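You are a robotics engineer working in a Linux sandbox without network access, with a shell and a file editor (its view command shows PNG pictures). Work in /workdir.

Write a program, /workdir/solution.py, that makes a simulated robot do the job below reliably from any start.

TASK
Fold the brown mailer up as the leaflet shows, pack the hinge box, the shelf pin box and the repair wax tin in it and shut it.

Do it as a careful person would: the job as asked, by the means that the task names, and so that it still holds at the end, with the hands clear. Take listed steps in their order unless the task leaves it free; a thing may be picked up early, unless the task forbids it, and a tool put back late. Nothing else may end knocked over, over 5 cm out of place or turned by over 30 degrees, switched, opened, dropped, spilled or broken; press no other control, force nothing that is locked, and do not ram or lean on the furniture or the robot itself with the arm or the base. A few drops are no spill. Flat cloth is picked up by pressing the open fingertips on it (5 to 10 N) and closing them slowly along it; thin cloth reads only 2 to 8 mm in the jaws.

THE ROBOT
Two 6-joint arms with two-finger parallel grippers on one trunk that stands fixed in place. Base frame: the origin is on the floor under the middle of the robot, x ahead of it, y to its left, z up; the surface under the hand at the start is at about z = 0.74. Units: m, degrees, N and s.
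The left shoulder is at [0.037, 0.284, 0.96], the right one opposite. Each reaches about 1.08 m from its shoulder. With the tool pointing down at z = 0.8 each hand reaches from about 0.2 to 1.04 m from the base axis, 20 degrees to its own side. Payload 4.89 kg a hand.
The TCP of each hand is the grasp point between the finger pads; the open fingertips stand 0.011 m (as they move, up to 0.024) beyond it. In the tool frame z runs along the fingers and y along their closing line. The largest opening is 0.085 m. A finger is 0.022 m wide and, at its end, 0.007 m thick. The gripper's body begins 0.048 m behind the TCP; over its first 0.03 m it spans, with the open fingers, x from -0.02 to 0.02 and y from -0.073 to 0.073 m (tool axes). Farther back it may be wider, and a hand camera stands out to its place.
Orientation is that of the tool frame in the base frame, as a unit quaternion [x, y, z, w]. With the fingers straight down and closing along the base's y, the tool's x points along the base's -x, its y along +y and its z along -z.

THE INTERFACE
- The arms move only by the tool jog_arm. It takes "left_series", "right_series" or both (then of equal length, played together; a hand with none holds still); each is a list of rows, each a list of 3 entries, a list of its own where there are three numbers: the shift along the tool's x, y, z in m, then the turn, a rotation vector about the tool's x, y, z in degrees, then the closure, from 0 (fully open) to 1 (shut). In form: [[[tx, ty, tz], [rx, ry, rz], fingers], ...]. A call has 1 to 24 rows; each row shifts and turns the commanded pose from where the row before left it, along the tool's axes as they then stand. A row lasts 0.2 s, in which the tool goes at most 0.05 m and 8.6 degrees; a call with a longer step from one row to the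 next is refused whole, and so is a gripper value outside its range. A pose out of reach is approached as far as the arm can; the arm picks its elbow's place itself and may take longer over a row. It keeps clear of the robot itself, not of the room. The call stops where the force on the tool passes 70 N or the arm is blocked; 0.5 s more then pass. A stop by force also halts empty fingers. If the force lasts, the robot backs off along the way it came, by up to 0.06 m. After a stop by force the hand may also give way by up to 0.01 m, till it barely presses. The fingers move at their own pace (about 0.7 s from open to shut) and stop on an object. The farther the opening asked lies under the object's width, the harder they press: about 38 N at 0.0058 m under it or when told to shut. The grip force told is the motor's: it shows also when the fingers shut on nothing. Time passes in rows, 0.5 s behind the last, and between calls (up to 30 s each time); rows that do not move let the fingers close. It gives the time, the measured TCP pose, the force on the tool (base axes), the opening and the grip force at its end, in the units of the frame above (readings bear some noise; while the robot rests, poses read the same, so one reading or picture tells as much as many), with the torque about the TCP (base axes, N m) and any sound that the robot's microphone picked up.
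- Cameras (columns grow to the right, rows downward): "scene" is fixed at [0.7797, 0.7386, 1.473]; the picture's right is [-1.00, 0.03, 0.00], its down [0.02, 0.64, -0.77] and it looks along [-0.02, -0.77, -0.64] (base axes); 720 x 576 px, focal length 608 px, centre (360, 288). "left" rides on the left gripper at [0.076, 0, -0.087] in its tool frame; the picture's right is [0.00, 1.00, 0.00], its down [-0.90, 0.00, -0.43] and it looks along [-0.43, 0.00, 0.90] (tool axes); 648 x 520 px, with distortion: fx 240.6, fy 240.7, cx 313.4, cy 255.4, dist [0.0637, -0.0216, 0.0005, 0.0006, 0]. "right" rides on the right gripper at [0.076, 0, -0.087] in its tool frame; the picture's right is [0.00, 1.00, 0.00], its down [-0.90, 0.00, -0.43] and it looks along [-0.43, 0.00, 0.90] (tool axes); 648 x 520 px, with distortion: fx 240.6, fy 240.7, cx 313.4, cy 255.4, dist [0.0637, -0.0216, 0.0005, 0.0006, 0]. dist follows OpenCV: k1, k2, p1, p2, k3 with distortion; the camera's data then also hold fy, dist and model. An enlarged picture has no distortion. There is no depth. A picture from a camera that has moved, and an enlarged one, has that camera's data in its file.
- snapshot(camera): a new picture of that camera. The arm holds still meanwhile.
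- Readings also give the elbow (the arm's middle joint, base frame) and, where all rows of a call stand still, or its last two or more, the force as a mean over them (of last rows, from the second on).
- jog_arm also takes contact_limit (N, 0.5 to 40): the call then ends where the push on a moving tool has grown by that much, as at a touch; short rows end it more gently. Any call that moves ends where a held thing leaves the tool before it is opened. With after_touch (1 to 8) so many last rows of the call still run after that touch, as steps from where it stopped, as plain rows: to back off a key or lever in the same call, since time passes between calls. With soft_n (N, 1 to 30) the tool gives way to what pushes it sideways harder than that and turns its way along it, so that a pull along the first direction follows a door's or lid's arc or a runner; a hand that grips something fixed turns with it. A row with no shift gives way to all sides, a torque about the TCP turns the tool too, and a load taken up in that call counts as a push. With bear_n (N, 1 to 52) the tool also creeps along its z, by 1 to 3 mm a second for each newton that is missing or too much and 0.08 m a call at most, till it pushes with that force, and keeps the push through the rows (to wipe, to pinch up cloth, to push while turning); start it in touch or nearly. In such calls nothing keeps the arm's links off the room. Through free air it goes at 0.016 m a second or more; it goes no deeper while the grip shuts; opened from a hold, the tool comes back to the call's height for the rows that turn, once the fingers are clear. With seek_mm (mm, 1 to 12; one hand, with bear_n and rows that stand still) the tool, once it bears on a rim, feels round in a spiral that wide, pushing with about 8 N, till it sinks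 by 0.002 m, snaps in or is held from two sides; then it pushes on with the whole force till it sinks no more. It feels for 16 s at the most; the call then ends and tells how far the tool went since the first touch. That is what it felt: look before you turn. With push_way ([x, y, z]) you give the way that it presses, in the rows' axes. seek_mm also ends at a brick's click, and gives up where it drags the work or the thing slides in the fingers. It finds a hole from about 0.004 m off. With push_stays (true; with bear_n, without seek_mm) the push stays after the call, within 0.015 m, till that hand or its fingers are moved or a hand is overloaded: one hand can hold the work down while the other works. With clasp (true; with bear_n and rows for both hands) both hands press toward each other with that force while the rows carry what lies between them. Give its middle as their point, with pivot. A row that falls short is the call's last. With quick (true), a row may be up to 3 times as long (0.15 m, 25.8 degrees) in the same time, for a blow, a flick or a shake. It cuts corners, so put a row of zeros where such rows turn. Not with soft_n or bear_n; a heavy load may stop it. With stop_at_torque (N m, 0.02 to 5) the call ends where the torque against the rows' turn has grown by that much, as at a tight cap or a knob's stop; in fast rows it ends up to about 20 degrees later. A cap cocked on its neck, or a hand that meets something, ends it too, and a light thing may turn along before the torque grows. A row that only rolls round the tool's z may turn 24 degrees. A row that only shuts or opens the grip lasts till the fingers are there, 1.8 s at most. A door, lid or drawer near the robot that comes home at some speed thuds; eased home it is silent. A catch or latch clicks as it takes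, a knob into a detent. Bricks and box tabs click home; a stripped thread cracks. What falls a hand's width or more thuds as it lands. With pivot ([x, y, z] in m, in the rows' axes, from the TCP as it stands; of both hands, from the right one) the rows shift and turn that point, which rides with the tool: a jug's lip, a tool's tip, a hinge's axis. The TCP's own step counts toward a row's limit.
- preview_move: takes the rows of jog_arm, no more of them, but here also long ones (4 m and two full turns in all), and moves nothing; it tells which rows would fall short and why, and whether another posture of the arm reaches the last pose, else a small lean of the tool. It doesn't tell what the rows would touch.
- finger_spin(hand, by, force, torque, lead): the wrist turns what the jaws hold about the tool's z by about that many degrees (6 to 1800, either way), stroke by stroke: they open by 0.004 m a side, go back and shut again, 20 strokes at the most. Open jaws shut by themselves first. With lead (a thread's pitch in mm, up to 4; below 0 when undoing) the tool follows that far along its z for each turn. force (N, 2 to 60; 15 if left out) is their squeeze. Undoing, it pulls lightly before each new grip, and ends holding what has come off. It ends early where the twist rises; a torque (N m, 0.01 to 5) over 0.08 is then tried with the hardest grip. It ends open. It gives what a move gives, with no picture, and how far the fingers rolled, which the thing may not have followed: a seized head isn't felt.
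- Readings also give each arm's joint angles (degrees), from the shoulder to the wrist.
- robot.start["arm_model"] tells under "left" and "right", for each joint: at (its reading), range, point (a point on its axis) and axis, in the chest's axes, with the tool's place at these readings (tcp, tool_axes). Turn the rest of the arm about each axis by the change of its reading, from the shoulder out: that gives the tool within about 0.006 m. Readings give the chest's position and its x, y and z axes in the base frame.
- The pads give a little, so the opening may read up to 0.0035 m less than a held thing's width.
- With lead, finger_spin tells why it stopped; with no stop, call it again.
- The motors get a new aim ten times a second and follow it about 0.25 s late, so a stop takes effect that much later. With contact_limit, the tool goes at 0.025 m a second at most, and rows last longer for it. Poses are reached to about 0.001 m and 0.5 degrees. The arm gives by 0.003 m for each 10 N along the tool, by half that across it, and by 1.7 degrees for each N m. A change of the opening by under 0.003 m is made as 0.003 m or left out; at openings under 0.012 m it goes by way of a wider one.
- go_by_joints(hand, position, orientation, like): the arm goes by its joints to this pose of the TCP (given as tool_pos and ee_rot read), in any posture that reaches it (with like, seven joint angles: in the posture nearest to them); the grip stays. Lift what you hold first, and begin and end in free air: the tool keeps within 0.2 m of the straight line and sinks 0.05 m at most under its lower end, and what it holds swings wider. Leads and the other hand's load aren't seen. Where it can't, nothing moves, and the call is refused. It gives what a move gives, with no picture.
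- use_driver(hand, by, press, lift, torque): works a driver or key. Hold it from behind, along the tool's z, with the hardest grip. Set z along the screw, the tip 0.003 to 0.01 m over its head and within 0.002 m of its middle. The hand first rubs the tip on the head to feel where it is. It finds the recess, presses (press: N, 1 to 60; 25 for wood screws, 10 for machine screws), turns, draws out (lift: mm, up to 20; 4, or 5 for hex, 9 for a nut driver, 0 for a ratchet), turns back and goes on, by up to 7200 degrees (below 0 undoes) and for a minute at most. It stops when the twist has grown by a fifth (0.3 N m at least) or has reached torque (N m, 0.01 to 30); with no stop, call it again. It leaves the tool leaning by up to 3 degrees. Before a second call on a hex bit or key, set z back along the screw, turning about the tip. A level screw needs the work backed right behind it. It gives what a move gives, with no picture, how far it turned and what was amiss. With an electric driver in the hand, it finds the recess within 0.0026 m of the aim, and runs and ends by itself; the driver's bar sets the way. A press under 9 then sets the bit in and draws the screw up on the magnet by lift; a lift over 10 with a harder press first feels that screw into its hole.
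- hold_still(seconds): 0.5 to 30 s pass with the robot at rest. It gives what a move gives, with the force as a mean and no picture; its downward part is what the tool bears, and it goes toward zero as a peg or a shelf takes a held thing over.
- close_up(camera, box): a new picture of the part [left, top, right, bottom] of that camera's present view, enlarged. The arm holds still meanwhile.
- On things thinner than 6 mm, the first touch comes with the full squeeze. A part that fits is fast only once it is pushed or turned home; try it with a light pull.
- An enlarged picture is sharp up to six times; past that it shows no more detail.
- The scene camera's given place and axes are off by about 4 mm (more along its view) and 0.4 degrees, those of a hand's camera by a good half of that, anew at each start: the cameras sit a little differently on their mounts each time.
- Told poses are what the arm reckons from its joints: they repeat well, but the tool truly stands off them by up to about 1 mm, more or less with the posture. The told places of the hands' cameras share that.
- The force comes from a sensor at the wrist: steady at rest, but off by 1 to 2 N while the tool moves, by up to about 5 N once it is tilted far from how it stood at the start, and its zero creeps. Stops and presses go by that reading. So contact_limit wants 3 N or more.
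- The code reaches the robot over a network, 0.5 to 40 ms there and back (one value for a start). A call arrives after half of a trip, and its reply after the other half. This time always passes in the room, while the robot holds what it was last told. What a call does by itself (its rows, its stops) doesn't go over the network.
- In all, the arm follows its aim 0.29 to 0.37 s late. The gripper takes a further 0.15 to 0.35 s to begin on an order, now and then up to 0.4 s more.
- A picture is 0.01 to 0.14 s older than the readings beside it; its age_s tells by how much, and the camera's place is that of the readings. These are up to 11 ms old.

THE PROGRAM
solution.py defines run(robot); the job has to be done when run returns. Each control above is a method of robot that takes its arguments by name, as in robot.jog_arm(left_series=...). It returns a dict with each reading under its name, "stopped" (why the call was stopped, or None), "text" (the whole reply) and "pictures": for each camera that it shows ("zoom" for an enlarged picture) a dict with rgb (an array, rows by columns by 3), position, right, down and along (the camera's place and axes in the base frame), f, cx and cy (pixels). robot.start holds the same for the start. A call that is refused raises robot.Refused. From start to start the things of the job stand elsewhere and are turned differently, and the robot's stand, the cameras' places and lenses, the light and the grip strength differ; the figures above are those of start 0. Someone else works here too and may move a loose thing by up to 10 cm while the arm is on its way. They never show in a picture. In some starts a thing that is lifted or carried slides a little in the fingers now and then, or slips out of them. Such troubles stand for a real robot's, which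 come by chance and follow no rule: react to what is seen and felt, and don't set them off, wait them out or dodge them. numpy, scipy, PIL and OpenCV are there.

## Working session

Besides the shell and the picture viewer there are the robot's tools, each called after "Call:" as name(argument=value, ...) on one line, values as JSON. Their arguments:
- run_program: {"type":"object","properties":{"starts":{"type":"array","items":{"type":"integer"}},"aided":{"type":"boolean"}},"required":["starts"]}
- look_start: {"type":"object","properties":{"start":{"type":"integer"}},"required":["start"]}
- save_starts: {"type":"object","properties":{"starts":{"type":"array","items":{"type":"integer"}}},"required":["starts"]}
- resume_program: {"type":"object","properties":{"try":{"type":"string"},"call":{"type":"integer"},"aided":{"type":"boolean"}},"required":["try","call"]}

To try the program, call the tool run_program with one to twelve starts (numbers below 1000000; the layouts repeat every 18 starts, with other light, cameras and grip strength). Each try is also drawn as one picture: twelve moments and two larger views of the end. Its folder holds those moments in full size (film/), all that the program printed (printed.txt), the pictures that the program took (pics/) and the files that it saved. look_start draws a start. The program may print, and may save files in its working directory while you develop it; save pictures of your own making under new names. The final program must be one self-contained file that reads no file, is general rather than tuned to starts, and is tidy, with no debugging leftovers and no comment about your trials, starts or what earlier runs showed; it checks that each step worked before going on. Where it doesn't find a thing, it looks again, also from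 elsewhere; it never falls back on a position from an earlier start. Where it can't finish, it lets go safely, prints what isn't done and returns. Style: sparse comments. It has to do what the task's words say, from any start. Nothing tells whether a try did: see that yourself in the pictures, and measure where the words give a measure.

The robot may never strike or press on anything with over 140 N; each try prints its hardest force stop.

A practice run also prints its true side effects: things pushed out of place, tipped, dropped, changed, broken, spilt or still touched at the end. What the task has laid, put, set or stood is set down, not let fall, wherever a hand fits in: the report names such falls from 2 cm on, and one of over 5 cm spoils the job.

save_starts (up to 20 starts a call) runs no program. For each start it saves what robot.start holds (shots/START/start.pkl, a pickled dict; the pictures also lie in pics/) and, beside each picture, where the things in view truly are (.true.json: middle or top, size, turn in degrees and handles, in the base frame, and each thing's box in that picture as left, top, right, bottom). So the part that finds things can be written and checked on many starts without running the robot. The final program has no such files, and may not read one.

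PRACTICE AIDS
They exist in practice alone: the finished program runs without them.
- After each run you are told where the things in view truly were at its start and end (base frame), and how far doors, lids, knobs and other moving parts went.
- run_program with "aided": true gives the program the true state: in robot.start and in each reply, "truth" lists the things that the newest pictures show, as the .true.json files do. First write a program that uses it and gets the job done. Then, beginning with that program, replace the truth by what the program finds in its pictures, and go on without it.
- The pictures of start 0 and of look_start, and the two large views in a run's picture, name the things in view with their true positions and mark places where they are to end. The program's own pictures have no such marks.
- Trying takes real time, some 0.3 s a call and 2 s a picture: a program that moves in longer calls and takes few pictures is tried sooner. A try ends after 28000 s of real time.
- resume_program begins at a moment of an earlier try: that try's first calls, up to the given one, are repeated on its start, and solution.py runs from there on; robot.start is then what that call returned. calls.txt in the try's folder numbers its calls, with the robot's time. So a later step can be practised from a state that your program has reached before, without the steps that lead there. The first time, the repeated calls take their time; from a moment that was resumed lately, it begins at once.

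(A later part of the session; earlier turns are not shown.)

Call:
run_program(starts=[1000,1001,1002,1003,1004,1005,1006,1007,1008,1009,1010,1011])

```text
start 1000: the program ran to its end; ended at 538 s after 236 calls; force stops 0; side effects: none; picture: runs/056_start1000/film.png
truly, at the start (base frame, m): brown mailer middle [0.75, 0.065, 0.741], turned -101.0 degrees; hinge box middle [0.73, -0.24, 0.749], turned -95.0 degrees; brown mailer inside top [0.754, 0.064, 0.743], turned -101.0 degrees; shelf pin box middle [0.885, -0.269, 0.748], turned -71.0 degrees; repair wax tin middle [0.769, 0.367, 0.748], turned -94.0 degrees; brown mailer left front ear middle [0.686, 0.192, 0.741], turned to -0.0 degrees (shut 90.0, open 0.0); brown mailer front wall middle [0.664, 0.081, 0.741], turned to 0.0 degrees (shut 90.0, open 0.0); brown mailer right inner wall middle [0.714, -0.132, 0.741], turned to 0.0 degrees (shut 90.0, open 0.0); brown mailer right wall top middle [0.72, -0.096, 0.741], turned to 0.0 degrees (shut 90.0, open 0.0); brown mailer right front ear middle [0.645, -0.031, 0.741], turned to -0.0 degrees (shut 90.0, open 0.0); brown mailer right outer wall middle [0.727, -0.06, 0.741], turned to -0.0 degrees (shut 90.0, open 0.0); brown mailer left outer wall middle [0.773, 0.19, 0.741], turned to -0.0 degrees (shut 90.0, open 0.0); brown mailer left wall top middle [0.78, 0.226, 0.741], turned to 0.0 degrees (shut 90.0, open 0.0); brown mailer left inner wall middle [0.787, 0.261, 0.741], turned to 0.0 degrees (shut 90.0, open 0.0); brown mailer right back ear middle [0.814, -0.063, 0.741], turned to 0.0 degrees (shut 90.0, open 0.0); brown mailer left back ear middle [0.856, 0.161, 0.741], turned to 0.0 degrees (shut 90.0, open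 0.0)
truly, at the end (base frame, m): brown mailer left wall top middle [0.706, 0.152, 0.808], turned to 93.1 degrees (shut 90.0, open 0.0); brown mailer right wall top middle [0.71, -0.028, 0.808], turned to 92.3 degrees (shut 90.0, open 0.0); brown mailer left outer wall middle [0.706, 0.156, 0.775], turned to 89.6 degrees (shut 90.0, open 0.0); brown mailer right outer wall middle [0.71, -0.031, 0.775], turned to 89.6 degrees (shut 90.0, open 0.0); brown mailer left lid wing middle [0.707, 0.144, 0.782], turned to 90.0 degrees (shut 90.0, open 0.0); brown mailer left inner wall middle [0.706, 0.149, 0.775], turned to 86.3 degrees (shut 90.0, open 0.0); brown mailer right lid wing middle [0.711, -0.019, 0.782], turned to 91.3 degrees (shut 90.0, open 0.0); brown mailer right inner wall middle [0.71, -0.024, 0.775], turned to 87.1 degrees (shut 90.0, open 0.0); brown mailer lid middle [0.708, 0.062, 0.807], turned to 90.5 degrees (shut 90.0, open 0.0); brown mailer tuck flap middle [0.656, 0.061, 0.776], turned to 89.2 degrees (shut 90.0, open 0.0); brown mailer front wall middle [0.654, 0.061, 0.775], turned to 89.2 degrees (shut 90.0, open 0.0); brown mailer back wall middle [0.761, 0.063, 0.775], turned to 91.1 degrees (shut 90.0, open 0.0)
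truly, parts that move: brown mailer left front ear turns from 90 (shut) to 0 (open) degrees: -0 at the start, -73 to 164 on the way, 89.5 at the end; brown mailer front wall turns from 90 (shut) to 0 (open) degrees: 0 at the start, -2 to 159.5 on the way, 89.2 at the end; brown mailer right inner wall turns from 90 (shut) to 0 (open) degrees: 0 at the start, 0 to 109.7 on the way, 87.1 at the end; brown mailer right wall top turns from 90 (shut) to 0 (open) degrees: 0 at the start, -0.1 to 98.5 on the way, 92.3 at the end; brown mailer right front ear turns from 90 (shut) to 0 (open) degrees: -0 at the start, -73 to 157.5 on the way, 89.5 at the end; brown mailer right outer wall turns from 90 (shut) to 0 (open) degrees: -0 at the start, -0 to 90.5 on the way, 89.6 at the end; brown mailer left outer wall turns from 90 (shut) to 0 (open) degrees: -0 at the start, -0 to 90.5 on the way, 89.6 at the end; brown mailer left wall top turns from 90 (shut) to 0 (open) degrees: 0 at the start, -0.1 to 97.7 on the way, 93.1 at the end
The mailer is folded, packed and shut.

start 1001: the program ran to its end; ended at 596 s after 257 calls; force stops 0; side effects: none; picture: runs/056_start1001/film.png
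truly, at the start (base frame, m): brown mailer middle [0.73, 0.019, 0.741], turned -88.0 degrees; hinge box middle [0.714, -0.334, 0.749], turned -46.0 degrees; brown mailer inside top [0.734, 0.019, 0.743], turned -88.0 degrees; shelf pin box middle [0.849, -0.306, 0.748], turned -106.0 degrees; repair wax tin middle [0.723, 0.352, 0.748], turned -93.0 degrees; brown mailer left inner wall middle [0.725, 0.219, 0.741], turned to 0.0 degrees (shut 90.0, open 0.0); brown mailer left wall top middle [0.725, 0.183, 0.741], turned to 0.0 degrees (shut 90.0, open 0.0); brown mailer left outer wall middle [0.726, 0.146, 0.741], turned to -0.0 degrees (shut 90.0, open 0.0); brown mailer left front ear middle [0.641, 0.13, 0.741], turned to -0.0 degrees (shut 90.0, open 0.0); brown mailer right inner wall middle [0.735, -0.181, 0.741], turned to 0.0 degrees (shut 90.0, open 0.0); brown mailer left back ear middle [0.813, 0.135, 0.741], turned to 0.0 degrees (shut 90.0, open 0.0); brown mailer right wall top middle [0.734, -0.145, 0.741], turned to 0.0 degrees (shut 90.0, open 0.0); brown mailer right outer wall middle [0.733, -0.108, 0.741], turned to -0.0 degrees (shut 90.0, open 0.0); brown mailer left lid wing middle [0.9, 0.13, 0.741], turned to 0.0 degrees (shut 90.0, open 0.0); brown mailer right front ear middle [0.647, -0.097, 0.741], turned to -0.0 degrees (shut 90.0, open 0.0); brown mailer front wall middle [0.643, 0.017, 0.741], turned to 0.0 degrees (shut 90.0, open 0.0)
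truly, at the end (base frame, m): brown mailer right wall top middle [0.695, -0.075, 0.808], turned to 92.6 degrees (shut 90.0, open 0.0); brown mailer left wall top middle [0.692, 0.106, 0.808], turned to 92.4 degrees (shut 90.0, open 0.0); brown mailer left outer wall middle [0.692, 0.109, 0.775], turned to 89.6 degrees (shut 90.0, open 0.0); brown mailer right outer wall middle [0.695, -0.078, 0.775], turned to 89.6 degrees (shut 90.0, open 0.0); brown mailer left lid wing middle [0.693, 0.097, 0.783], turned to 90.5 degrees (shut 90.0, open 0.0); brown mailer right lid wing middle [0.696, -0.066, 0.783], turned to 91.3 degrees (shut 90.0, open 0.0); brown mailer right inner wall middle [0.695, -0.071, 0.775], turned to 86.7 degrees (shut 90.0, open 0.0); brown mailer left inner wall middle [0.692, 0.102, 0.775], turned to 87.0 degrees (shut 90.0, open 0.0); brown mailer lid middle [0.694, 0.016, 0.807], turned to 90.2 degrees (shut 90.0, open 0.0); brown mailer tuck flap middle [0.642, 0.015, 0.776], turned to 89.4 degrees (shut 90.0, open 0.0); brown mailer front wall middle [0.639, 0.014, 0.775], turned to 89.3 degrees (shut 90.0, open 0.0); brown mailer back wall middle [0.747, 0.017, 0.775], turned to 91.1 degrees (shut 90.0, open 0.0)
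truly, parts that move: brown mailer left inner wall turns from 90 (shut) to 0 (open) degrees: 0 at the start, 0 to 109.5 on the way, 87 at the end; brown mailer left wall top turns from 90 (shut) to 0 (open) degrees: 0 at the start, -0.1 to 97.9 on the way, 92.4 at the end; brown mailer left outer wall turns from 90 (shut) to 0 (open) degrees: -0 at the start, -0 to 90.4 on the way, 89.6 at the end; brown mailer left front ear turns from 90 (shut) to 0 (open) degrees: -0 at the start, -72.1 to 159.2 on the way, 89.5 at the end; brown mailer right inner wall turns from 90 (shut) to 0 (open) degrees: 0 at the start, 0 to 99.2 on the way, 86.7 at the end; brown mailer left back ear turns from 90 (shut) to 0 (open) degrees: 0 at the start, -69 to 150.7 on the way, 89.5 at the end; brown mailer right wall top turns from 90 (shut) to 0 (open) degrees: 0 at the start, 0 to 99 on the way, 92.6 at the end; brown mailer right outer wall turns from 90 (shut) to 0 (open) degrees: -0 at the start, -0 to 90.4 on the way, 89.6 at the end
Trying to pack the three things: the fingers missed the hinge box.
The mailer is folded, packed and shut.

start 1002: the program ran to its end; ended at 612 s after 274 calls; force stops 0; side effects: none; picture: runs/056_start1002/film.png
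truly, at the start (base frame, m): brown mailer middle [0.761, -0.034, 0.741], turned -113.0 degrees; hinge box middle [0.72, -0.329, 0.749], turned 80.0 degrees; brown mailer inside top [0.765, -0.035, 0.743], turned -113.0 degrees; shelf pin box middle [0.801, -0.32, 0.748], turned -103.0 degrees; repair wax tin middle [0.784, 0.372, 0.748], turned -115.0 degrees; brown mailer left front ear middle [0.727, 0.105, 0.741], turned to -0.0 degrees (shut 90.0, open 0.0); brown mailer right inner wall middle [0.683, -0.218, 0.741], turned to 0.0 degrees (shut 90.0, open 0.0); brown mailer right wall top middle [0.698, -0.184, 0.741], turned to 0.0 degrees (shut 90.0, open 0.0); brown mailer right front ear middle [0.638, -0.105, 0.741], turned to -0.0 degrees (shut 90.0, open 0.0); brown mailer right outer wall middle [0.712, -0.15, 0.741], turned to -0.0 degrees (shut 90.0, open 0.0); brown mailer front wall middle [0.681, 0.0, 0.741], turned to 0.0 degrees (shut 90.0, open 0.0); brown mailer left wall top middle [0.825, 0.117, 0.741], turned to 0.0 degrees (shut 90.0, open 0.0); brown mailer left outer wall middle [0.811, 0.083, 0.741], turned to -0.0 degrees (shut 90.0, open 0.0); brown mailer left inner wall middle [0.84, 0.151, 0.741], turned to 0.0 degrees (shut 90.0, open 0.0); brown mailer right back ear middle [0.796, -0.172, 0.741], turned to 0.0 degrees (shut 90.0, open 0.0); brown mailer left back ear middle [0.885, 0.038, 0.741], turned to 0.0 degrees (shut 90.0, open 0.0)
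truly, at the end (base frame, m): brown mailer left wall top middle [0.691, 0.092, 0.808], turned to 92.2 degrees (shut 90.0, open 0.0); brown mailer right wall top middle [0.695, -0.088, 0.808], turned to 92.8 degrees (shut 90.0, open 0.0); brown mailer left outer wall middle [0.691, 0.095, 0.775], turned to 89.6 degrees (shut 90.0, open 0.0); brown mailer right outer wall middle [0.695, -0.092, 0.775], turned to 89.6 degrees (shut 90.0, open 0.0); brown mailer left lid wing middle [0.693, 0.084, 0.781], turned to 90.9 degrees (shut 90.0, open 0.0); brown mailer left inner wall middle [0.691, 0.088, 0.775], turned to 87.2 degrees (shut 90.0, open 0.0); brown mailer right lid wing middle [0.696, -0.08, 0.781], turned to 89.7 degrees (shut 90.0, open 0.0); brown mailer right inner wall middle [0.695, -0.084, 0.775], turned to 86.6 degrees (shut 90.0, open 0.0); brown mailer lid middle [0.694, 0.002, 0.806], turned to 91.3 degrees (shut 90.0, open 0.0); brown mailer front wall middle [0.639, 0.001, 0.775], turned to 89.2 degrees (shut 90.0, open 0.0); brown mailer tuck flap middle [0.642, 0.001, 0.774], turned to 88.3 degrees (shut 90.0, open 0.0); brown mailer back wall middle [0.747, 0.003, 0.775], turned to 91.1 degrees (shut 90.0, open 0.0)
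truly, parts that move: brown mailer left front ear turns from 90 (shut) to 0 (open) degrees: -0 at the start, -73.6 to 160.2 on the way, 89.5 at the end; brown mailer right inner wall turns from 90 (shut) to 0 (open) degrees: 0 at the start, 0 to 108.7 on the way, 86.6 at the end; brown mailer right wall top turns from 90 (shut) to 0 (open) degrees: 0 at the start, -0.1 to 99.3 on the way, 92.8 at the end; brown mailer right front ear turns from 90 (shut) to 0 (open) degrees: -0 at the start, -73.6 to 153.9 on the way, 89.5 at the end; brown mailer right outer wall turns from 90 (shut) to 0 (open) degrees: -0 at the start, -0 to 90.4 on the way, 89.6 at the end; brown mailer front wall turns from 90 (shut) to 0 (open) degrees: 0 at the start, -1.5 to 159.7 on the way, 89.2 at the end; brown mailer left wall top turns from 90 (shut) to 0 (open) degrees: 0 at the start, -0.1 to 99.2 on the way, 92.2 at the end; brown mailer left outer wall turns from 90 (shut) to 0 (open) degrees: -0 at the start, -0 to 90.4 on the way, 89.6 at the end
Trying to pack the three things: the fingers missed the hinge box.
Trying to pack the three things: the hinge box slipped out.
The mailer is folded, packed and shut.

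start 1003: the program ran to its end; ended at 565 s after 244 calls; force stops 0; side effects: none; picture: runs/056_start1003/film.png
truly, at the start (base frame, m): brown mailer middle [0.763, -0.03, 0.741], turned -125.0 degrees; hinge box middle [0.715, -0.341, 0.749], turned -145.0 degrees; brown mailer inside top [0.767, -0.032, 0.743], turned -125.0 degrees; shelf pin box middle [0.816, -0.347, 0.748], turned -78.0 degrees; repair wax tin middle [0.757, 0.265, 0.748], turned -56.0 degrees; brown mailer left front ear middle [0.759, 0.113, 0.741], turned to -0.0 degrees (shut 90.0, open 0.0); brown mailer front wall middle [0.692, 0.021, 0.741], turned to 0.0 degrees (shut 90.0, open 0.0); brown mailer left outer wall middle [0.837, 0.073, 0.741], turned to -0.0 degrees (shut 90.0, open 0.0); brown mailer left wall top middle [0.858, 0.103, 0.741], turned to 0.0 degrees (shut 90.0, open 0.0); brown mailer left inner wall middle [0.88, 0.133, 0.741], turned to 0.0 degrees (shut 90.0, open 0.0); brown mailer right inner wall middle [0.647, -0.193, 0.741], turned to 0.0 degrees (shut 90.0, open 0.0); brown mailer right front ear middle [0.627, -0.073, 0.741], turned to -0.0 degrees (shut 90.0, open 0.0); brown mailer right wall top middle [0.668, -0.163, 0.741], turned to 0.0 degrees (shut 90.0, open 0.0); brown mailer right back ear middle [0.767, -0.173, 0.741], turned to 0.0 degrees (shut 90.0, open 0.0); brown mailer right outer wall middle [0.69, -0.133, 0.741], turned to -0.0 degrees (shut 90.0, open 0.0); brown mailer left back ear middle [0.9, 0.013, 0.741], turned to 0.0 degrees (shut 90.0, open 0.0)
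truly, at the end (base frame, m): brown mailer left wall top middle [0.691, 0.073, 0.808], turned to 93.2 degrees (shut 90.0, open 0.0); brown mailer right wall top middle [0.694, -0.107, 0.808], turned to 92.7 degrees (shut 90.0, open 0.0); brown mailer left outer wall middle [0.691, 0.077, 0.775], turned to 89.6 degrees (shut 90.0, open 0.0); brown mailer right outer wall middle [0.694, -0.11, 0.775], turned to 89.6 degrees (shut 90.0, open 0.0); brown mailer left lid wing middle [0.692, 0.065, 0.783], turned to 91.2 degrees (shut 90.0, open 0.0); brown mailer right lid wing middle [0.694, -0.098, 0.783], turned to 90.7 degrees (shut 90.0, open 0.0); brown mailer left inner wall middle [0.691, 0.07, 0.775], turned to 86.2 degrees (shut 90.0, open 0.0); brown mailer right inner wall middle [0.694, -0.103, 0.775], turned to 86.7 degrees (shut 90.0, open 0.0); brown mailer lid middle [0.693, -0.017, 0.808], turned to 89.3 degrees (shut 90.0, open 0.0); brown mailer tuck flap middle [0.641, -0.017, 0.778], turned to 90.4 degrees (shut 90.0, open 0.0); brown mailer front wall middle [0.638, -0.017, 0.775], turned to 89.3 degrees (shut 90.0, open 0.0); brown mailer back wall middle [0.746, -0.016, 0.775], turned to 91.1 degrees (shut 90.0, open 0.0)
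truly, parts that move: brown mailer left front ear turns from 90 (shut) to 0 (open) degrees: -0 at the start, -73.2 to 158.7 on the way, 89.5 at the end; brown mailer front wall turns from 90 (shut) to 0 (open) degrees: 0 at the start, -1.5 to 159.6 on the way, 89.3 at the end; brown mailer left outer wall turns from 90 (shut) to 0 (open) degrees: -0 at the start, -0 to 90.4 on the way, 89.6 at the end; brown mailer left wall top turns from 90 (shut) to 0 (open) degrees: 0 at the start, -0.1 to 99.1 on the way, 93.2 at the end; brown mailer left inner wall turns from 90 (shut) to 0 (open) degrees: 0 at the start, 0 to 99.8 on the way, 86.2 at the end; brown mailer right inner wall turns from 90 (shut) to 0 (open) degrees: 0 at the start, 0 to 109.1 on the way, 86.7 at the end; brown mailer right front ear turns from 90 (shut) to 0 (open) degrees: -0 at the start, -73.2 to 154.8 on the way, 89.5 at the end; brown mailer right wall top turns from 90 (shut) to 0 (open) degrees: 0 at the start, -0.1 to 99.1 on the way, 92.7 at the end
The mailer is folded, packed and shut.

start 1004: the program ran to its end; ended at 566 s after 236 calls; force stops 0; side effects: none; picture: runs/056_start1004/film.png
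truly, at the start (base frame, m): brown mailer middle [0.766, -0.057, 0.741], turned -76.0 degrees; hinge box middle [0.673, -0.356, 0.749], turned -101.0 degrees; brown mailer inside top [0.77, -0.056, 0.743], turned -76.0 degrees; shelf pin box middle [0.82, -0.344, 0.748], turned -92.0 degrees; repair wax tin middle [0.739, 0.365, 0.748], turned -58.0 degrees; brown mailer left inner wall middle [0.718, 0.138, 0.741], turned to 0.0 degrees (shut 90.0, open 0.0); brown mailer left wall top middle [0.727, 0.102, 0.741], turned to 0.0 degrees (shut 90.0, open 0.0); brown mailer left outer wall middle [0.735, 0.067, 0.741], turned to -0.0 degrees (shut 90.0, open 0.0); brown mailer left front ear middle [0.655, 0.033, 0.741], turned to -0.0 degrees (shut 90.0, open 0.0); brown mailer left back ear middle [0.822, 0.075, 0.741], turned to 0.0 degrees (shut 90.0, open 0.0); brown mailer right front ear middle [0.71, -0.188, 0.741], turned to -0.0 degrees (shut 90.0, open 0.0); brown mailer left lid wing middle [0.909, 0.089, 0.741], turned to 0.0 degrees (shut 90.0, open 0.0); brown mailer right inner wall middle [0.815, -0.251, 0.741], turned to 0.0 degrees (shut 90.0, open 0.0); brown mailer front wall middle [0.682, -0.078, 0.741], turned to 0.0 degrees (shut 90.0, open 0.0); brown mailer right wall top middle [0.806, -0.216, 0.741], turned to 0.0 degrees (shut 90.0, open 0.0); brown mailer right outer wall middle [0.797, -0.18, 0.741], turned to -0.0 degrees (shut 90.0, open 0.0)
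truly, at the end (base frame, m): brown mailer left wall top middle [0.693, 0.061, 0.808], turned to 92.2 degrees (shut 90.0, open 0.0); brown mailer right wall top middle [0.693, -0.12, 0.808], turned to 92.1 degrees (shut 90.0, open 0.0); brown mailer left outer wall middle [0.693, 0.064, 0.775], turned to 89.6 degrees (shut 90.0, open 0.0); brown mailer right outer wall middle [0.693, -0.123, 0.775], turned to 89.6 degrees (shut 90.0, open 0.0); brown mailer left lid wing middle [0.694, 0.053, 0.782], turned to 90.2 degrees (shut 90.0, open 0.0); brown mailer right lid wing middle [0.694, -0.111, 0.781], turned to 90.5 degrees (shut 90.0, open 0.0); brown mailer left inner wall middle [0.693, 0.057, 0.775], turned to 87.2 degrees (shut 90.0, open 0.0); brown mailer right inner wall middle [0.693, -0.116, 0.775], turned to 87.3 degrees (shut 90.0, open 0.0); brown mailer lid middle [0.693, -0.029, 0.806], turned to 91.4 degrees (shut 90.0, open 0.0); brown mailer front wall middle [0.638, -0.029, 0.775], turned to 89.3 degrees (shut 90.0, open 0.0); brown mailer tuck flap middle [0.641, -0.029, 0.774], turned to 88.3 degrees (shut 90.0, open 0.0); brown mailer back wall middle [0.746, -0.029, 0.775], turned to 91.1 degrees (shut 90.0, open 0.0)
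truly, parts that move: brown mailer left inner wall turns from 90 (shut) to 0 (open) degrees: 0 at the start, 0 to 109 on the way, 87.2 at the end; brown mailer left wall top turns from 90 (shut) to 0 (open) degrees: 0 at the start, -0.1 to 99.1 on the way, 92.2 at the end; brown mailer left outer wall turns from 90 (shut) to 0 (open) degrees: -0 at the start, -0 to 90.4 on the way, 89.6 at the end; brown mailer left front ear turns from 90 (shut) to 0 (open) degrees: -0 at the start, -73 to 161.5 on the way, 89.5 at the end; brown mailer left back ear turns from 90 (shut) to 0 (open) degrees: 0 at the start, -68.9 to 148.3 on the way, 89.5 at the end; brown mailer right front ear turns from 90 (shut) to 0 (open) degrees: -0 at the start, -73 to 154.5 on the way, 89.5 at the end; brown mailer left lid wing turns from 90 (shut) to 0 (open) degrees: 0 at the start, 0 to 156.5 on the way, 90.2 at the end; brown mailer right inner wall turns from 90 (shut) to 0 (open) degrees: 0 at the start, 0 to 109.4 on the way, 87.3 at the end
The mailer is folded, packed and shut.

start 1005: the program ran to its end; ended at 550 s after 235 calls; force stops 0; side effects: none; picture: runs/056_start1005/film.png
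truly, at the start (base frame, m): brown mailer middle [0.745, 0.177, 0.741], turned -86.0 degrees; hinge box middle [0.71, -0.186, 0.749], turned 33.0 degrees; brown mailer inside top [0.749, 0.177, 0.743], turned -86.0 degrees; shelf pin box middle [0.847, -0.217, 0.748], turned -115.0 degrees; repair wax tin middle [0.744, 0.463, 0.748], turned -105.0 degrees; brown mailer right inner wall middle [0.758, -0.023, 0.741], turned to 0.0 degrees (shut 90.0, open 0.0); brown mailer left front ear middle [0.652, 0.285, 0.741], turned to -0.0 degrees (shut 90.0, open 0.0); brown mailer right wall top middle [0.755, 0.014, 0.741], turned to 0.0 degrees (shut 90.0, open 0.0); brown mailer left outer wall middle [0.737, 0.304, 0.741], turned to -0.0 degrees (shut 90.0, open 0.0); brown mailer front wall middle [0.658, 0.172, 0.741], turned to 0.0 degrees (shut 90.0, open 0.0); brown mailer left wall top middle [0.735, 0.341, 0.741], turned to 0.0 degrees (shut 90.0, open 0.0); brown mailer right front ear middle [0.666, 0.058, 0.741], turned to -0.0 degrees (shut 90.0, open 0.0); brown mailer left inner wall middle [0.732, 0.377, 0.741], turned to 0.0 degrees (shut 90.0, open 0.0); brown mailer right outer wall middle [0.753, 0.05, 0.741], turned to -0.0 degrees (shut 90.0, open 0.0); brown mailer left back ear middle [0.824, 0.296, 0.741], turned to 0.0 degrees (shut 90.0, open 0.0); brown mailer right back ear middle [0.838, 0.069, 0.741], turned to 0.0 degrees (shut 90.0, open 0.0)
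truly, at the end (base frame, m): brown mailer left wall top middle [0.696, 0.155, 0.808], turned to 93.4 degrees (shut 90.0, open 0.0); brown mailer right wall top middle [0.694, -0.025, 0.808], turned to 92.3 degrees (shut 90.0, open 0.0); brown mailer left outer wall middle [0.696, 0.159, 0.775], turned to 89.6 degrees (shut 90.0, open 0.0); brown mailer right outer wall middle [0.694, -0.028, 0.775], turned to 89.6 degrees (shut 90.0, open 0.0); brown mailer left lid wing middle [0.696, 0.147, 0.783], turned to 90.9 degrees (shut 90.0, open 0.0); brown mailer right lid wing middle [0.695, -0.017, 0.783], turned to 90.6 degrees (shut 90.0, open 0.0); brown mailer left inner wall middle [0.696, 0.151, 0.775], turned to 86.0 degrees (shut 90.0, open 0.0); brown mailer right inner wall middle [0.694, -0.021, 0.775], turned to 87.1 degrees (shut 90.0, open 0.0); brown mailer lid middle [0.695, 0.065, 0.808], turned to 89.4 degrees (shut 90.0, open 0.0); brown mailer tuck flap middle [0.643, 0.065, 0.777], turned to 90.2 degrees (shut 90.0, open 0.0); brown mailer front wall middle [0.64, 0.065, 0.775], turned to 89.2 degrees (shut 90.0, open 0.0); brown mailer back wall middle [0.748, 0.065, 0.775], turned to 91.1 degrees (shut 90.0, open 0.0)
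truly, parts that move: brown mailer right inner wall turns from 90 (shut) to 0 (open) degrees: 0 at the start, 0 to 110 on the way, 87.1 at the end; brown mailer left front ear turns from 90 (shut) to 0 (open) degrees: -0 at the start, -73 to 162.5 on the way, 89.5 at the end; brown mailer right wall top turns from 90 (shut) to 0 (open) degrees: 0 at the start, -0.1 to 98.8 on the way, 92.3 at the end; brown mailer left outer wall turns from 90 (shut) to 0 (open) degrees: -0 at the start, -0 to 90.4 on the way, 89.6 at the end; brown mailer front wall turns from 90 (shut) to 0 (open) degrees: 0 at the start, -1.4 to 159.5 on the way, 89.2 at the end; brown mailer left wall top turns from 90 (shut) to 0 (open) degrees: 0 at the start, 0 to 98.8 on the way, 93.4 at the end; brown mailer right front ear turns from 90 (shut) to 0 (open) degrees: -0 at the start, -73 to 154.3 on the way, 89.5 at the end; brown mailer left inner wall turns from 90 (shut) to 0 (open) degrees: 0 at the start, 0 to 104.6 on the way, 86 at the end
The mailer is folded, packed and shut.

start 1006: the program ran to its end; ended at 631 s after 280 calls; force stops 0; side effects: none; picture: runs/056_start1006/film.png
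truly, at the start (base frame, m): brown mailer middle [0.804, 0.219, 0.741], turned -37.0 degrees; hinge box middle [0.721, -0.233, 0.749], turned -145.0 degrees; brown mailer inside top [0.806, 0.223, 0.743], turned -37.0 degrees; shelf pin box middle [0.876, -0.173, 0.748], turned -84.0 degrees; repair wax tin middle [0.789, 0.508, 0.748], turned -94.0 degrees; brown mailer left inner wall middle [0.643, 0.339, 0.741], turned to 0.0 degrees (shut 90.0, open 0.0); brown mailer left wall top middle [0.672, 0.317, 0.741], turned to 0.0 degrees (shut 90.0, open 0.0); brown mailer left outer wall middle [0.702, 0.295, 0.741], turned to -0.0 degrees (shut 90.0, open 0.0); brown mailer left back ear middle [0.764, 0.356, 0.741], turned to 0.0 degrees (shut 90.0, open 0.0); brown mailer left lid wing middle [0.822, 0.422, 0.741], turned to 0.0 degrees (shut 90.0, open 0.0); brown mailer left front ear middle [0.661, 0.218, 0.741], turned to -0.0 degrees (shut 90.0, open 0.0); brown mailer back wall middle [0.856, 0.29, 0.741], turned to -0.0 degrees (shut 90.0, open 0.0); brown mailer lid middle [0.907, 0.358, 0.741], turned to -0.0 degrees (shut 90.0, open 0.0); brown mailer front wall middle [0.752, 0.149, 0.741], turned to 0.0 degrees (shut 90.0, open 0.0); brown mailer right front ear middle [0.844, 0.082, 0.741], turned to -0.0 degrees (shut 90.0, open 0.0)
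truly, at the end (base frame, m): brown mailer right wall top middle [0.71, -0.028, 0.808], turned to 92.3 degrees (shut 90.0, open 0.0); brown mailer left wall top middle [0.71, 0.152, 0.808], turned to 92.6 degrees (shut 90.0, open 0.0); brown mailer left outer wall middle [0.71, 0.156, 0.775], turned to 89.6 degrees (shut 90.0, open 0.0); brown mailer right outer wall middle [0.71, -0.032, 0.775], turned to 89.6 degrees (shut 90.0, open 0.0); brown mailer right lid wing middle [0.711, -0.02, 0.782], turned to 89.1 degrees (shut 90.0, open 0.0); brown mailer left lid wing middle [0.711, 0.144, 0.782], turned to 91.1 degrees (shut 90.0, open 0.0); brown mailer left inner wall middle [0.71, 0.148, 0.775], turned to 86.8 degrees (shut 90.0, open 0.0); brown mailer right inner wall middle [0.71, -0.024, 0.775], turned to 87.0 degrees (shut 90.0, open 0.0); brown mailer lid middle [0.71, 0.062, 0.807], turned to 90.6 degrees (shut 90.0, open 0.0); brown mailer tuck flap middle [0.658, 0.062, 0.775], turned to 89.0 degrees (shut 90.0, open 0.0); brown mailer front wall middle [0.655, 0.062, 0.775], turned to 89.3 degrees (shut 90.0, open 0.0); brown mailer back wall middle [0.763, 0.062, 0.775], turned to 91.1 degrees (shut 90.0, open 0.0)
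truly, parts that move: brown mailer left inner wall turns from 90 (shut) to 0 (open) degrees: 0 at the start, 0 to 109.6 on the way, 86.8 at the end; brown mailer left wall top turns from 90 (shut) to 0 (open) degrees: 0 at the start, -0.1 to 99.1 on the way, 92.6 at the end; brown mailer left outer wall turns from 90 (shut) to 0 (open) degrees: -0 at the start, -0 to 90.4 on the way, 89.6 at the end; brown mailer left back ear turns from 90 (shut) to 0 (open) degrees: 0 at the start, -70.5 to 147.4 on the way, 89.5 at the end; brown mailer left lid wing turns from 90 (shut) to 0 (open) degrees: 0 at the start, 0 to 157.3 on the way, 91.1 at the end; brown mailer left front ear turns from 90 (shut) to 0 (open) degrees: -0 at the start, -72.8 to 161.8 on the way, 89.5 at the end; brown mailer back wall turns from 90 (shut) to 0 (open) degrees: -0 at the start, -0.6 to 158.8 on the way, 91.1 at the end; brown mailer lid turns from 90 (shut) to 0 (open) degrees: -0 at the start, -24.5 to 90.6 on the way, 90.6 at the end
Trying to pack the three things: the shelf pin box slipped out.
The mailer is folded, packed and shut.

start 1007: the program ran to its end; ended at 561 s after 237 calls; force stops 0; side effects: none; picture: runs/056_start1007/film.png
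truly, at the start (base frame, m): brown mailer middle [0.752, 0.131, 0.741], turned -105.0 degrees; hinge box middle [0.722, -0.279, 0.749], turned -173.0 degrees; brown mailer inside top [0.756, 0.13, 0.743], turned -105.0 degrees; shelf pin box middle [0.852, -0.197, 0.748], turned -90.0 degrees; repair wax tin middle [0.719, 0.46, 0.748], turned -86.0 degrees; brown mailer left front ear middle [0.699, 0.263, 0.741], turned to -0.0 degrees (shut 90.0, open 0.0); brown mailer right inner wall middle [0.699, -0.062, 0.741], turned to 0.0 degrees (shut 90.0, open 0.0); brown mailer left inner wall middle [0.805, 0.324, 0.741], turned to 0.0 degrees (shut 90.0, open 0.0); brown mailer left wall top middle [0.796, 0.289, 0.741], turned to 0.0 degrees (shut 90.0, open 0.0); brown mailer right wall top middle [0.709, -0.027, 0.741], turned to 0.0 degrees (shut 90.0, open 0.0); brown mailer left outer wall middle [0.786, 0.253, 0.741], turned to -0.0 degrees (shut 90.0, open 0.0); brown mailer front wall middle [0.668, 0.154, 0.741], turned to 0.0 degrees (shut 90.0, open 0.0); brown mailer right outer wall middle [0.718, 0.008, 0.741], turned to -0.0 degrees (shut 90.0, open 0.0); brown mailer right front ear middle [0.639, 0.044, 0.741], turned to -0.0 degrees (shut 90.0, open 0.0); brown mailer right back ear middle [0.805, -0.002, 0.741], turned to 0.0 degrees (shut 90.0, open 0.0); brown mailer left back ear middle [0.865, 0.218, 0.741], turned to 0.0 degrees (shut 90.0, open 0.0)
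truly, at the end (base frame, m): brown mailer right wall top middle [0.694, -0.021, 0.808], turned to 93.2 degrees (shut 90.0, open 0.0); brown mailer left wall top middle [0.691, 0.159, 0.808], turned to 92.7 degrees (shut 90.0, open 0.0); brown mailer right outer wall middle [0.694, -0.024, 0.775], turned to 89.6 degrees (shut 90.0, open 0.0); brown mailer left outer wall middle [0.691, 0.163, 0.775], turned to 89.6 degrees (shut 90.0, open 0.0); brown mailer right lid wing middle [0.695, -0.013, 0.783], turned to 90.6 degrees (shut 90.0, open 0.0); brown mailer left lid wing middle [0.692, 0.151, 0.783], turned to 91.2 degrees (shut 90.0, open 0.0); brown mailer right inner wall middle [0.694, -0.017, 0.775], turned to 86.1 degrees (shut 90.0, open 0.0); brown mailer left inner wall middle [0.691, 0.156, 0.775], turned to 86.6 degrees (shut 90.0, open 0.0); brown mailer lid middle [0.693, 0.069, 0.808], turned to 90.0 degrees (shut 90.0, open 0.0); brown mailer tuck flap middle [0.641, 0.068, 0.777], turned to 89.7 degrees (shut 90.0, open 0.0); brown mailer front wall middle [0.638, 0.068, 0.775], turned to 89.3 degrees (shut 90.0, open 0.0); brown mailer back wall middle [0.746, 0.07, 0.775], turned to 91.1 degrees (shut 90.0, open 0.0)
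truly, parts that move: brown mailer left front ear turns from 90 (shut) to 0 (open) degrees: -0 at the start, -74.3 to 161.5 on the way, 89.5 at the end; brown mailer right inner wall turns from 90 (shut) to 0 (open) degrees: 0 at the start, 0 to 109.1 on the way, 86.1 at the end; brown mailer left inner wall turns from 90 (shut) to 0 (open) degrees: 0 at the start, 0 to 100 on the way, 86.6 at the end; brown mailer left wall top turns from 90 (shut) to 0 (open) degrees: 0 at the start, -0.1 to 98.1 on the way, 92.7 at the end; brown mailer right wall top turns from 90 (shut) to 0 (open) degrees: 0 at the start, -0.1 to 98.9 on the way, 93.2 at the end; brown mailer left outer wall turns from 90 (shut) to 0 (open) degrees: -0 at the start, -0 to 90.4 on the way, 89.6 at the end; brown mailer front wall turns from 90 (shut) to 0 (open) degrees: 0 at the start, -1.4 to 159.9 on the way, 89.3 at the end; brown mailer right outer wall turns from 90 (shut) to 0 (open) degrees: -0 at the start, -0 to 90.4 on the way, 89.6 at the end
The mailer is folded, packed and shut.

start 1008: the program ran to its end; ended at 577 s after 256 calls; force stops 0; side effects: none; picture: runs/056_start1008/film.png
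truly, at the start (base frame, m): brown mailer middle [0.694, -0.069, 0.741], turned -90.0 degrees; hinge box middle [0.736, -0.416, 0.749], turned -179.0 degrees; brown mailer inside top [0.698, -0.069, 0.743], turned -90.0 degrees; shelf pin box middle [0.815, -0.347, 0.748], turned -83.0 degrees; repair wax tin middle [0.722, 0.277, 0.748], turned -57.0 degrees; brown mailer left inner wall middle [0.695, 0.131, 0.741], turned to 0.0 degrees (shut 90.0, open 0.0); brown mailer right inner wall middle [0.694, -0.269, 0.741], turned to 0.0 degrees (shut 90.0, open 0.0); brown mailer left wall top middle [0.695, 0.095, 0.741], turned to 0.0 degrees (shut 90.0, open 0.0); brown mailer right wall top middle [0.694, -0.233, 0.741], turned to 0.0 degrees (shut 90.0, open 0.0); brown mailer right outer wall middle [0.694, -0.196, 0.741], turned to -0.0 degrees (shut 90.0, open 0.0); brown mailer left outer wall middle [0.695, 0.058, 0.741], turned to -0.0 degrees (shut 90.0, open 0.0); brown mailer right front ear middle [0.608, -0.183, 0.741], turned to -0.0 degrees (shut 90.0, open 0.0); brown mailer left front ear middle [0.608, 0.045, 0.741], turned to -0.0 degrees (shut 90.0, open 0.0); brown mailer right back ear middle [0.78, -0.183, 0.741], turned to 0.0 degrees (shut 90.0, open 0.0); brown mailer left back ear middle [0.781, 0.045, 0.741], turned to 0.0 degrees (shut 90.0, open 0.0); brown mailer right lid wing middle [0.868, -0.176, 0.741], turned to 0.0 degrees (shut 90.0, open 0.0)
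truly, at the end (base frame, m): brown mailer left wall top middle [0.692, 0.054, 0.808], turned to 92.0 degrees (shut 90.0, open 0.0); brown mailer right wall top middle [0.695, -0.126, 0.808], turned to 93.2 degrees (shut 90.0, open 0.0); brown mailer left outer wall middle [0.692, 0.058, 0.775], turned to 89.6 degrees (shut 90.0, open 0.0); brown mailer left lid wing middle [0.693, 0.047, 0.782], turned to 89.1 degrees (shut 90.0, open 0.0); brown mailer right outer wall middle [0.695, -0.129, 0.775], turned to 89.6 degrees (shut 90.0, open 0.0); brown mailer left inner wall middle [0.692, 0.051, 0.775], turned to 87.4 degrees (shut 90.0, open 0.0); brown mailer right lid wing middle [0.696, -0.117, 0.781], turned to 90.9 degrees (shut 90.0, open 0.0); brown mailer right inner wall middle [0.695, -0.122, 0.775], turned to 86.1 degrees (shut 90.0, open 0.0); brown mailer lid middle [0.694, -0.036, 0.806], turned to 91.4 degrees (shut 90.0, open 0.0); brown mailer front wall middle [0.639, -0.037, 0.775], turned to 89.2 degrees (shut 90.0, open 0.0); brown mailer tuck flap middle [0.642, -0.037, 0.774], turned to 88.3 degrees (shut 90.0, open 0.0); brown mailer back wall middle [0.747, -0.035, 0.775], turned to 91.1 degrees (shut 90.0, open 0.0)
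truly, parts that move: brown mailer left inner wall turns from 90 (shut) to 0 (open) degrees: 0 at the start, 0 to 100.2 on the way, 87.4 at the end; brown mailer right inner wall turns from 90 (shut) to 0 (open) degrees: 0 at the start, 0 to 109 on the way, 86.1 at the end; brown mailer left wall top turns from 90 (shut) to 0 (open) degrees: 0 at the start, -0.1 to 99.1 on the way, 92 at the end; brown mailer right wall top turns from 90 (shut) to 0 (open) degrees: 0 at the start, -0.1 to 99 on the way, 93.2 at the end; brown mailer right outer wall turns from 90 (shut) to 0 (open) degrees: -0 at the start, -0 to 90.4 on the way, 89.6 at the end; brown mailer left outer wall turns from 90 (shut) to 0 (open) degrees: -0 at the start, -0 to 90.4 on the way, 89.6 at the end; brown mailer right front ear turns from 90 (shut) to 0 (open) degrees: -0 at the start, -72.8 to 153.9 on the way, 89.5 at the end; brown mailer left front ear turns from 90 (shut) to 0 (open) degrees: -0 at the start, -72.8 to 162.5 on the way, 89.5 at the end
Trying to pack the three things: the repair wax tin slipped out.
The mailer is folded, packed and shut.

start 1009: the program ran to its end; ended at 549 s after 236 calls; force stops 0; side effects: none; picture: runs/056_start1009/film.png
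truly, at the start (base frame, m): brown mailer middle [0.765, 0.059, 0.741], turned -98.0 degrees; hinge box middle [0.708, -0.312, 0.749], turned -159.0 degrees; brown mailer inside top [0.769, 0.058, 0.743], turned -98.0 degrees; shelf pin box middle [0.829, -0.246, 0.748], turned -110.0 degrees; repair wax tin middle [0.724, 0.41, 0.748], turned -106.0 degrees; brown mailer left front ear middle [0.696, 0.183, 0.741], turned to -0.0 degrees (shut 90.0, open 0.0); brown mailer right inner wall middle [0.737, -0.14, 0.741], turned to 0.0 degrees (shut 90.0, open 0.0); brown mailer front wall middle [0.679, 0.071, 0.741], turned to 0.0 degrees (shut 90.0, open 0.0); brown mailer left wall top middle [0.788, 0.221, 0.741], turned to 0.0 degrees (shut 90.0, open 0.0); brown mailer right front ear middle [0.664, -0.042, 0.741], turned to -0.0 degrees (shut 90.0, open 0.0); brown mailer left outer wall middle [0.783, 0.184, 0.741], turned to -0.0 degrees (shut 90.0, open 0.0); brown mailer left inner wall middle [0.793, 0.257, 0.741], turned to 0.0 degrees (shut 90.0, open 0.0); brown mailer right wall top middle [0.742, -0.104, 0.741], turned to 0.0 degrees (shut 90.0, open 0.0); brown mailer right outer wall middle [0.747, -0.067, 0.741], turned to -0.0 degrees (shut 90.0, open 0.0); brown mailer left back ear middle [0.866, 0.159, 0.741], turned to 0.0 degrees (shut 90.0, open 0.0); brown mailer right back ear middle [0.834, -0.066, 0.741], turned to 0.0 degrees (shut 90.0, open 0.0)
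truly, at the end (base frame, m): brown mailer left wall top middle [0.692, 0.146, 0.808], turned to 92.6 degrees (shut 90.0, open 0.0); brown mailer right wall top middle [0.692, -0.034, 0.808], turned to 92.5 degrees (shut 90.0, open 0.0); brown mailer left outer wall middle [0.692, 0.149, 0.775], turned to 89.6 degrees (shut 90.0, open 0.0); brown mailer right outer wall middle [0.692, -0.038, 0.775], turned to 89.6 degrees (shut 90.0, open 0.0); brown mailer left lid wing middle [0.693, 0.138, 0.782], turned to 89.3 degrees (shut 90.0, open 0.0); brown mailer right lid wing middle [0.694, -0.027, 0.782], turned to 89.5 degrees (shut 90.0, open 0.0); brown mailer left inner wall middle [0.692, 0.142, 0.775], turned to 86.8 degrees (shut 90.0, open 0.0); brown mailer right inner wall middle [0.692, -0.031, 0.775], turned to 86.9 degrees (shut 90.0, open 0.0); brown mailer lid middle [0.692, 0.056, 0.807], turned to 90.9 degrees (shut 90.0, open 0.0); brown mailer tuck flap middle [0.641, 0.055, 0.775], turned to 88.7 degrees (shut 90.0, open 0.0); brown mailer front wall middle [0.638, 0.055, 0.775], turned to 89.3 degrees (shut 90.0, open 0.0); brown mailer back wall middle [0.745, 0.056, 0.775], turned to 91.1 degrees (shut 90.0, open 0.0)
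truly, parts that move: brown mailer left front ear turns from 90 (shut) to 0 (open) degrees: -0 at the start, -72.7 to 160.4 on the way, 89.5 at the end; brown mailer right inner wall turns from 90 (shut) to 0 (open) degrees: 0 at the start, 0 to 108 on the way, 86.9 at the end; brown mailer front wall turns from 90 (shut) to 0 (open) degrees: 0 at the start, -1.6 to 159.4 on the way, 89.3 at the end; brown mailer left wall top turns from 90 (shut) to 0 (open) degrees: 0 at the start, 0 to 99 on the way, 92.6 at the end; brown mailer right front ear turns from 90 (shut) to 0 (open) degrees: -0 at the start, -72.7 to 155.6 on the way, 89.5 at the end; brown mailer left outer wall turns from 90 (shut) to 0 (open) degrees: -0 at the start, -0 to 90.4 on the way, 89.6 at the end; brown mailer left inner wall turns from 90 (shut) to 0 (open) degrees: 0 at the start, 0 to 108.8 on the way, 86.8 at the end; brown mailer right wall top turns from 90 (shut) to 0 (open) degrees: 0 at the start, -0.1 to 99 on the way, 92.5 at the end
The mailer is folded, packed and shut.

start 1010: the program ran to its end; ended at 564 s after 235 calls; force stops 0; side effects: none; picture: runs/056_start1010/film.png
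truly, at the start (base frame, m): brown mailer middle [0.748, -0.052, 0.741], turned -65.0 degrees; hinge box middle [0.771, -0.334, 0.749], turned -112.0 degrees; brown mailer inside top [0.751, -0.05, 0.743], turned -65.0 degrees; shelf pin box middle [0.884, -0.322, 0.748], turned -120.0 degrees; repair wax tin middle [0.782, 0.356, 0.748], turned -122.0 degrees; brown mailer left inner wall middle [0.663, 0.13, 0.741], turned to 0.0 degrees (shut 90.0, open 0.0); brown mailer left wall top middle [0.679, 0.097, 0.741], turned to -0.0 degrees (shut 90.0, open 0.0); brown mailer left outer wall middle [0.694, 0.064, 0.741], turned to -0.0 degrees (shut 90.0, open 0.0); brown mailer left front ear middle [0.622, 0.015, 0.741], turned to -0.0 degrees (shut 90.0, open 0.0); brown mailer left back ear middle [0.778, 0.088, 0.741], turned to 0.0 degrees (shut 90.0, open 0.0); brown mailer front wall middle [0.669, -0.088, 0.741], turned to 0.0 degrees (shut 90.0, open 0.0); brown mailer left lid wing middle [0.86, 0.118, 0.741], turned to 0.0 degrees (shut 90.0, open 0.0); brown mailer back wall middle [0.827, -0.015, 0.741], turned to -0.0 degrees (shut 90.0, open 0.0); brown mailer right front ear middle [0.718, -0.191, 0.741], turned to -0.0 degrees (shut 90.0, open 0.0); brown mailer lid middle [0.905, 0.022, 0.741], turned to -0.0 degrees (shut 90.0, open 0.0); brown mailer right inner wall middle [0.832, -0.233, 0.741], turned to 0.0 degrees (shut 90.0, open 0.0)
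truly, at the end (base frame, m): brown mailer left wall top middle [0.712, 0.059, 0.808], turned to 92.6 degrees (shut 90.0, open 0.0); brown mailer right wall top middle [0.713, -0.121, 0.808], turned to 93.3 degrees (shut 90.0, open 0.0); brown mailer left outer wall middle [0.712, 0.063, 0.775], turned to 89.6 degrees (shut 90.0, open 0.0); brown mailer right outer wall middle [0.713, -0.124, 0.775], turned to 89.6 degrees (shut 90.0, open 0.0); brown mailer left lid wing middle [0.713, 0.051, 0.782], turned to 90.3 degrees (shut 90.0, open 0.0); brown mailer right lid wing middle [0.714, -0.113, 0.782], turned to 89.8 degrees (shut 90.0, open 0.0); brown mailer left inner wall middle [0.712, 0.055, 0.775], turned to 86.8 degrees (shut 90.0, open 0.0); brown mailer right inner wall middle [0.713, -0.117, 0.775], turned to 86.1 degrees (shut 90.0, open 0.0); brown mailer lid middle [0.713, -0.031, 0.807], turned to 90.4 degrees (shut 90.0, open 0.0); brown mailer tuck flap middle [0.661, -0.031, 0.776], turned to 89.2 degrees (shut 90.0, open 0.0); brown mailer front wall middle [0.658, -0.031, 0.775], turned to 89.3 degrees (shut 90.0, open 0.0); brown mailer back wall middle [0.766, -0.031, 0.775], turned to 91.1 degrees (shut 90.0, open 0.0)
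truly, parts that move: brown mailer left inner wall turns from 90 (shut) to 0 (open) degrees: 0 at the start, 0 to 101 on the way, 86.8 at the end; brown mailer left wall top turns from 90 (shut) to 0 (open) degrees: -0 at the start, -0.1 to 98.3 on the way, 92.6 at the end; brown mailer left outer wall turns from 90 (shut) to 0 (open) degrees: -0 at the start, -0 to 90.4 on the way, 89.6 at the end; brown mailer left front ear turns from 90 (shut) to 0 (open) degrees: -0 at the start, -73.6 to 162.4 on the way, 89.5 at the end; brown mailer left back ear turns from 90 (shut) to 0 (open) degrees: 0 at the start, -68.4 to 147.1 on the way, 89.5 at the end; brown mailer front wall turns from 90 (shut) to 0 (open) degrees: 0 at the start, -1.6 to 159.7 on the way, 89.3 at the end; brown mailer left lid wing turns from 90 (shut) to 0 (open) degrees: 0 at the start, 0 to 157.4 on the way, 90.3 at the end; brown mailer back wall turns from 90 (shut) to 0 (open) degrees: -0 at the start, -0.6 to 158.1 on the way, 91.1 at the end
The mailer is folded, packed and shut.

start 1011: the program ran to its end; ended at 566 s after 245 calls; force stops 0; side effects: none; picture: runs/056_start1011/film.png
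truly, at the start (base frame, m): brown mailer middle [0.765, 0.082, 0.741], turned -56.0 degrees; hinge box middle [0.722, -0.293, 0.749], turned 91.0 degrees; brown mailer inside top [0.768, 0.085, 0.743], turned -56.0 degrees; shelf pin box middle [0.833, -0.335, 0.748], turned -65.0 degrees; repair wax tin middle [0.726, 0.361, 0.748], turned -69.0 degrees; brown mailer right front ear middle [0.757, -0.06, 0.741], turned to -0.0 degrees (shut 90.0, open 0.0); brown mailer left inner wall middle [0.653, 0.248, 0.741], turned to 0.0 degrees (shut 90.0, open 0.0); brown mailer right inner wall middle [0.877, -0.083, 0.741], turned to 0.0 degrees (shut 90.0, open 0.0); brown mailer left wall top middle [0.673, 0.218, 0.741], turned to 0.0 degrees (shut 90.0, open 0.0); brown mailer right wall top middle [0.857, -0.053, 0.741], turned to 0.0 degrees (shut 90.0, open 0.0); brown mailer left back ear middle [0.773, 0.225, 0.741], turned to 0.0 degrees (shut 90.0, open 0.0); brown mailer right outer wall middle [0.836, -0.023, 0.741], turned to -0.0 degrees (shut 90.0, open 0.0); brown mailer left outer wall middle [0.694, 0.188, 0.741], turned to -0.0 degrees (shut 90.0, open 0.0); brown mailer front wall middle [0.693, 0.034, 0.741], turned to 0.0 degrees (shut 90.0, open 0.0); brown mailer left lid wing middle [0.849, 0.268, 0.741], turned to 0.0 degrees (shut 90.0, open 0.0); brown mailer left front ear middle [0.63, 0.129, 0.741], turned to -0.0 degrees (shut 90.0, open 0.0)
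truly, at the end (base frame, m): brown mailer left wall top middle [0.696, 0.146, 0.808], turned to 92.4 degrees (shut 90.0, open 0.0); brown mailer right wall top middle [0.696, -0.035, 0.808], turned to 92.5 degrees (shut 90.0, open 0.0); brown mailer left outer wall middle [0.696, 0.149, 0.775], turned to 89.6 degrees (shut 90.0, open 0.0); brown mailer right outer wall middle [0.696, -0.038, 0.775], turned to 89.6 degrees (shut 90.0, open 0.0); brown mailer left lid wing middle [0.697, 0.137, 0.782], turned to 90.2 degrees (shut 90.0, open 0.0); brown mailer right lid wing middle [0.698, -0.026, 0.781], turned to 90.3 degrees (shut 90.0, open 0.0); brown mailer left inner wall middle [0.696, 0.142, 0.775], turned to 87.0 degrees (shut 90.0, open 0.0); brown mailer right inner wall middle [0.696, -0.031, 0.775], turned to 86.9 degrees (shut 90.0, open 0.0); brown mailer lid middle [0.696, 0.056, 0.806], turned to 91.3 degrees (shut 90.0, open 0.0); brown mailer front wall middle [0.641, 0.055, 0.775], turned to 89.2 degrees (shut 90.0, open 0.0); brown mailer tuck flap middle [0.644, 0.055, 0.774], turned to 88.3 degrees (shut 90.0, open 0.0); brown mailer back wall middle [0.749, 0.056, 0.775], turned to 91.1 degrees (shut 90.0, open 0.0); wooden dowel middle [0.48, 0.686, 0.868], turned -13.0 degrees
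truly, parts that move: brown mailer right front ear turns from 90 (shut) to 0 (open) degrees: -0 at the start, -72.6 to 155.6 on the way, 89.5 at the end; brown mailer left inner wall turns from 90 (shut) to 0 (open) degrees: 0 at the start, 0 to 101.1 on the way, 87 at the end; brown mailer right inner wall turns from 90 (shut) to 0 (open) degrees: 0 at the start, 0 to 109.5 on the way, 86.9 at the end; brown mailer left wall top turns from 90 (shut) to 0 (open) degrees: 0 at the start, -0.1 to 98.8 on the way, 92.4 at the end; brown mailer right wall top turns from 90 (shut) to 0 (open) degrees: 0 at the start, -0.1 to 98.9 on the way, 92.5 at the end; brown mailer left back ear turns from 90 (shut) to 0 (open) degrees: 0 at the start, -69 to 149.1 on the way, 89.5 at the end; brown mailer right outer wall turns from 90 (shut) to 0 (open) degrees: -0 at the start, -0 to 90.4 on the way, 89.6 at the end; brown mailer left outer wall turns from 90 (shut) to 0 (open) degrees: -0 at the start, -0 to 90.4 on the way, 89.6 at the end
The mailer is folded, packed and shut.
```

```bash
cd /workdir/runs; ls 056_start1000/pics | head -8; ls 056_start1000/pics | tail -24; head -c 700 056_start1000/pics/$(ls 056_start1000/pics | grep json | tail -1); echo; tail -60 056_start1000/calls.txt | cut -c1-140 | grep -n snapshot
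```

```text
000_left.json
000_left.png
000_right.json
000_right.png
000_scene.json
000_scene.png
002_left.json
002_left.png
218_right.json
218_right.png
223_right.json
223_right.png
225_right.json
225_right.png
231_left.json
231_left.png
232_right.json
232_right.png
235_left.json
235_left.png
245_left.json
245_left.png
246_right.json
246_right.png
260_left.json
260_left.png
261_right.json
261_right.png
277_left.json
277_left.png
278_right.json
278_right.png
{"position": [0.6105, -0.1792, 1.052], "right": [0.6538, 0.6594, 0.3711], "down": [0.6842, -0.7246, 0.0822], "along": [0.323, 0.2002, -0.9249], "f": 240.6, "cx": 313.4, "cy": 255.4, "fy": 240.7, "dist": [0.0637, -0.0216, 0.0005, 0.0006, 0], "model": "radial", "age_s": 0.014}
2:178 400.1 s snapshot
5:181 407.6 s snapshot
9:185 412.2 s snapshot
11:187 417.7 s snapshot
17:193 428.6 s snapshot
18:194 428.6 s snapshot
21:197 432.9 s snapshot
30:206 457.8 s snapshot
31:207 457.9 s snapshot
43:219 497.7 s snapshot
44:220 497.7 s snapshot
59:235 537.9 s snapshot
60:236 537.9 s snapshot
```

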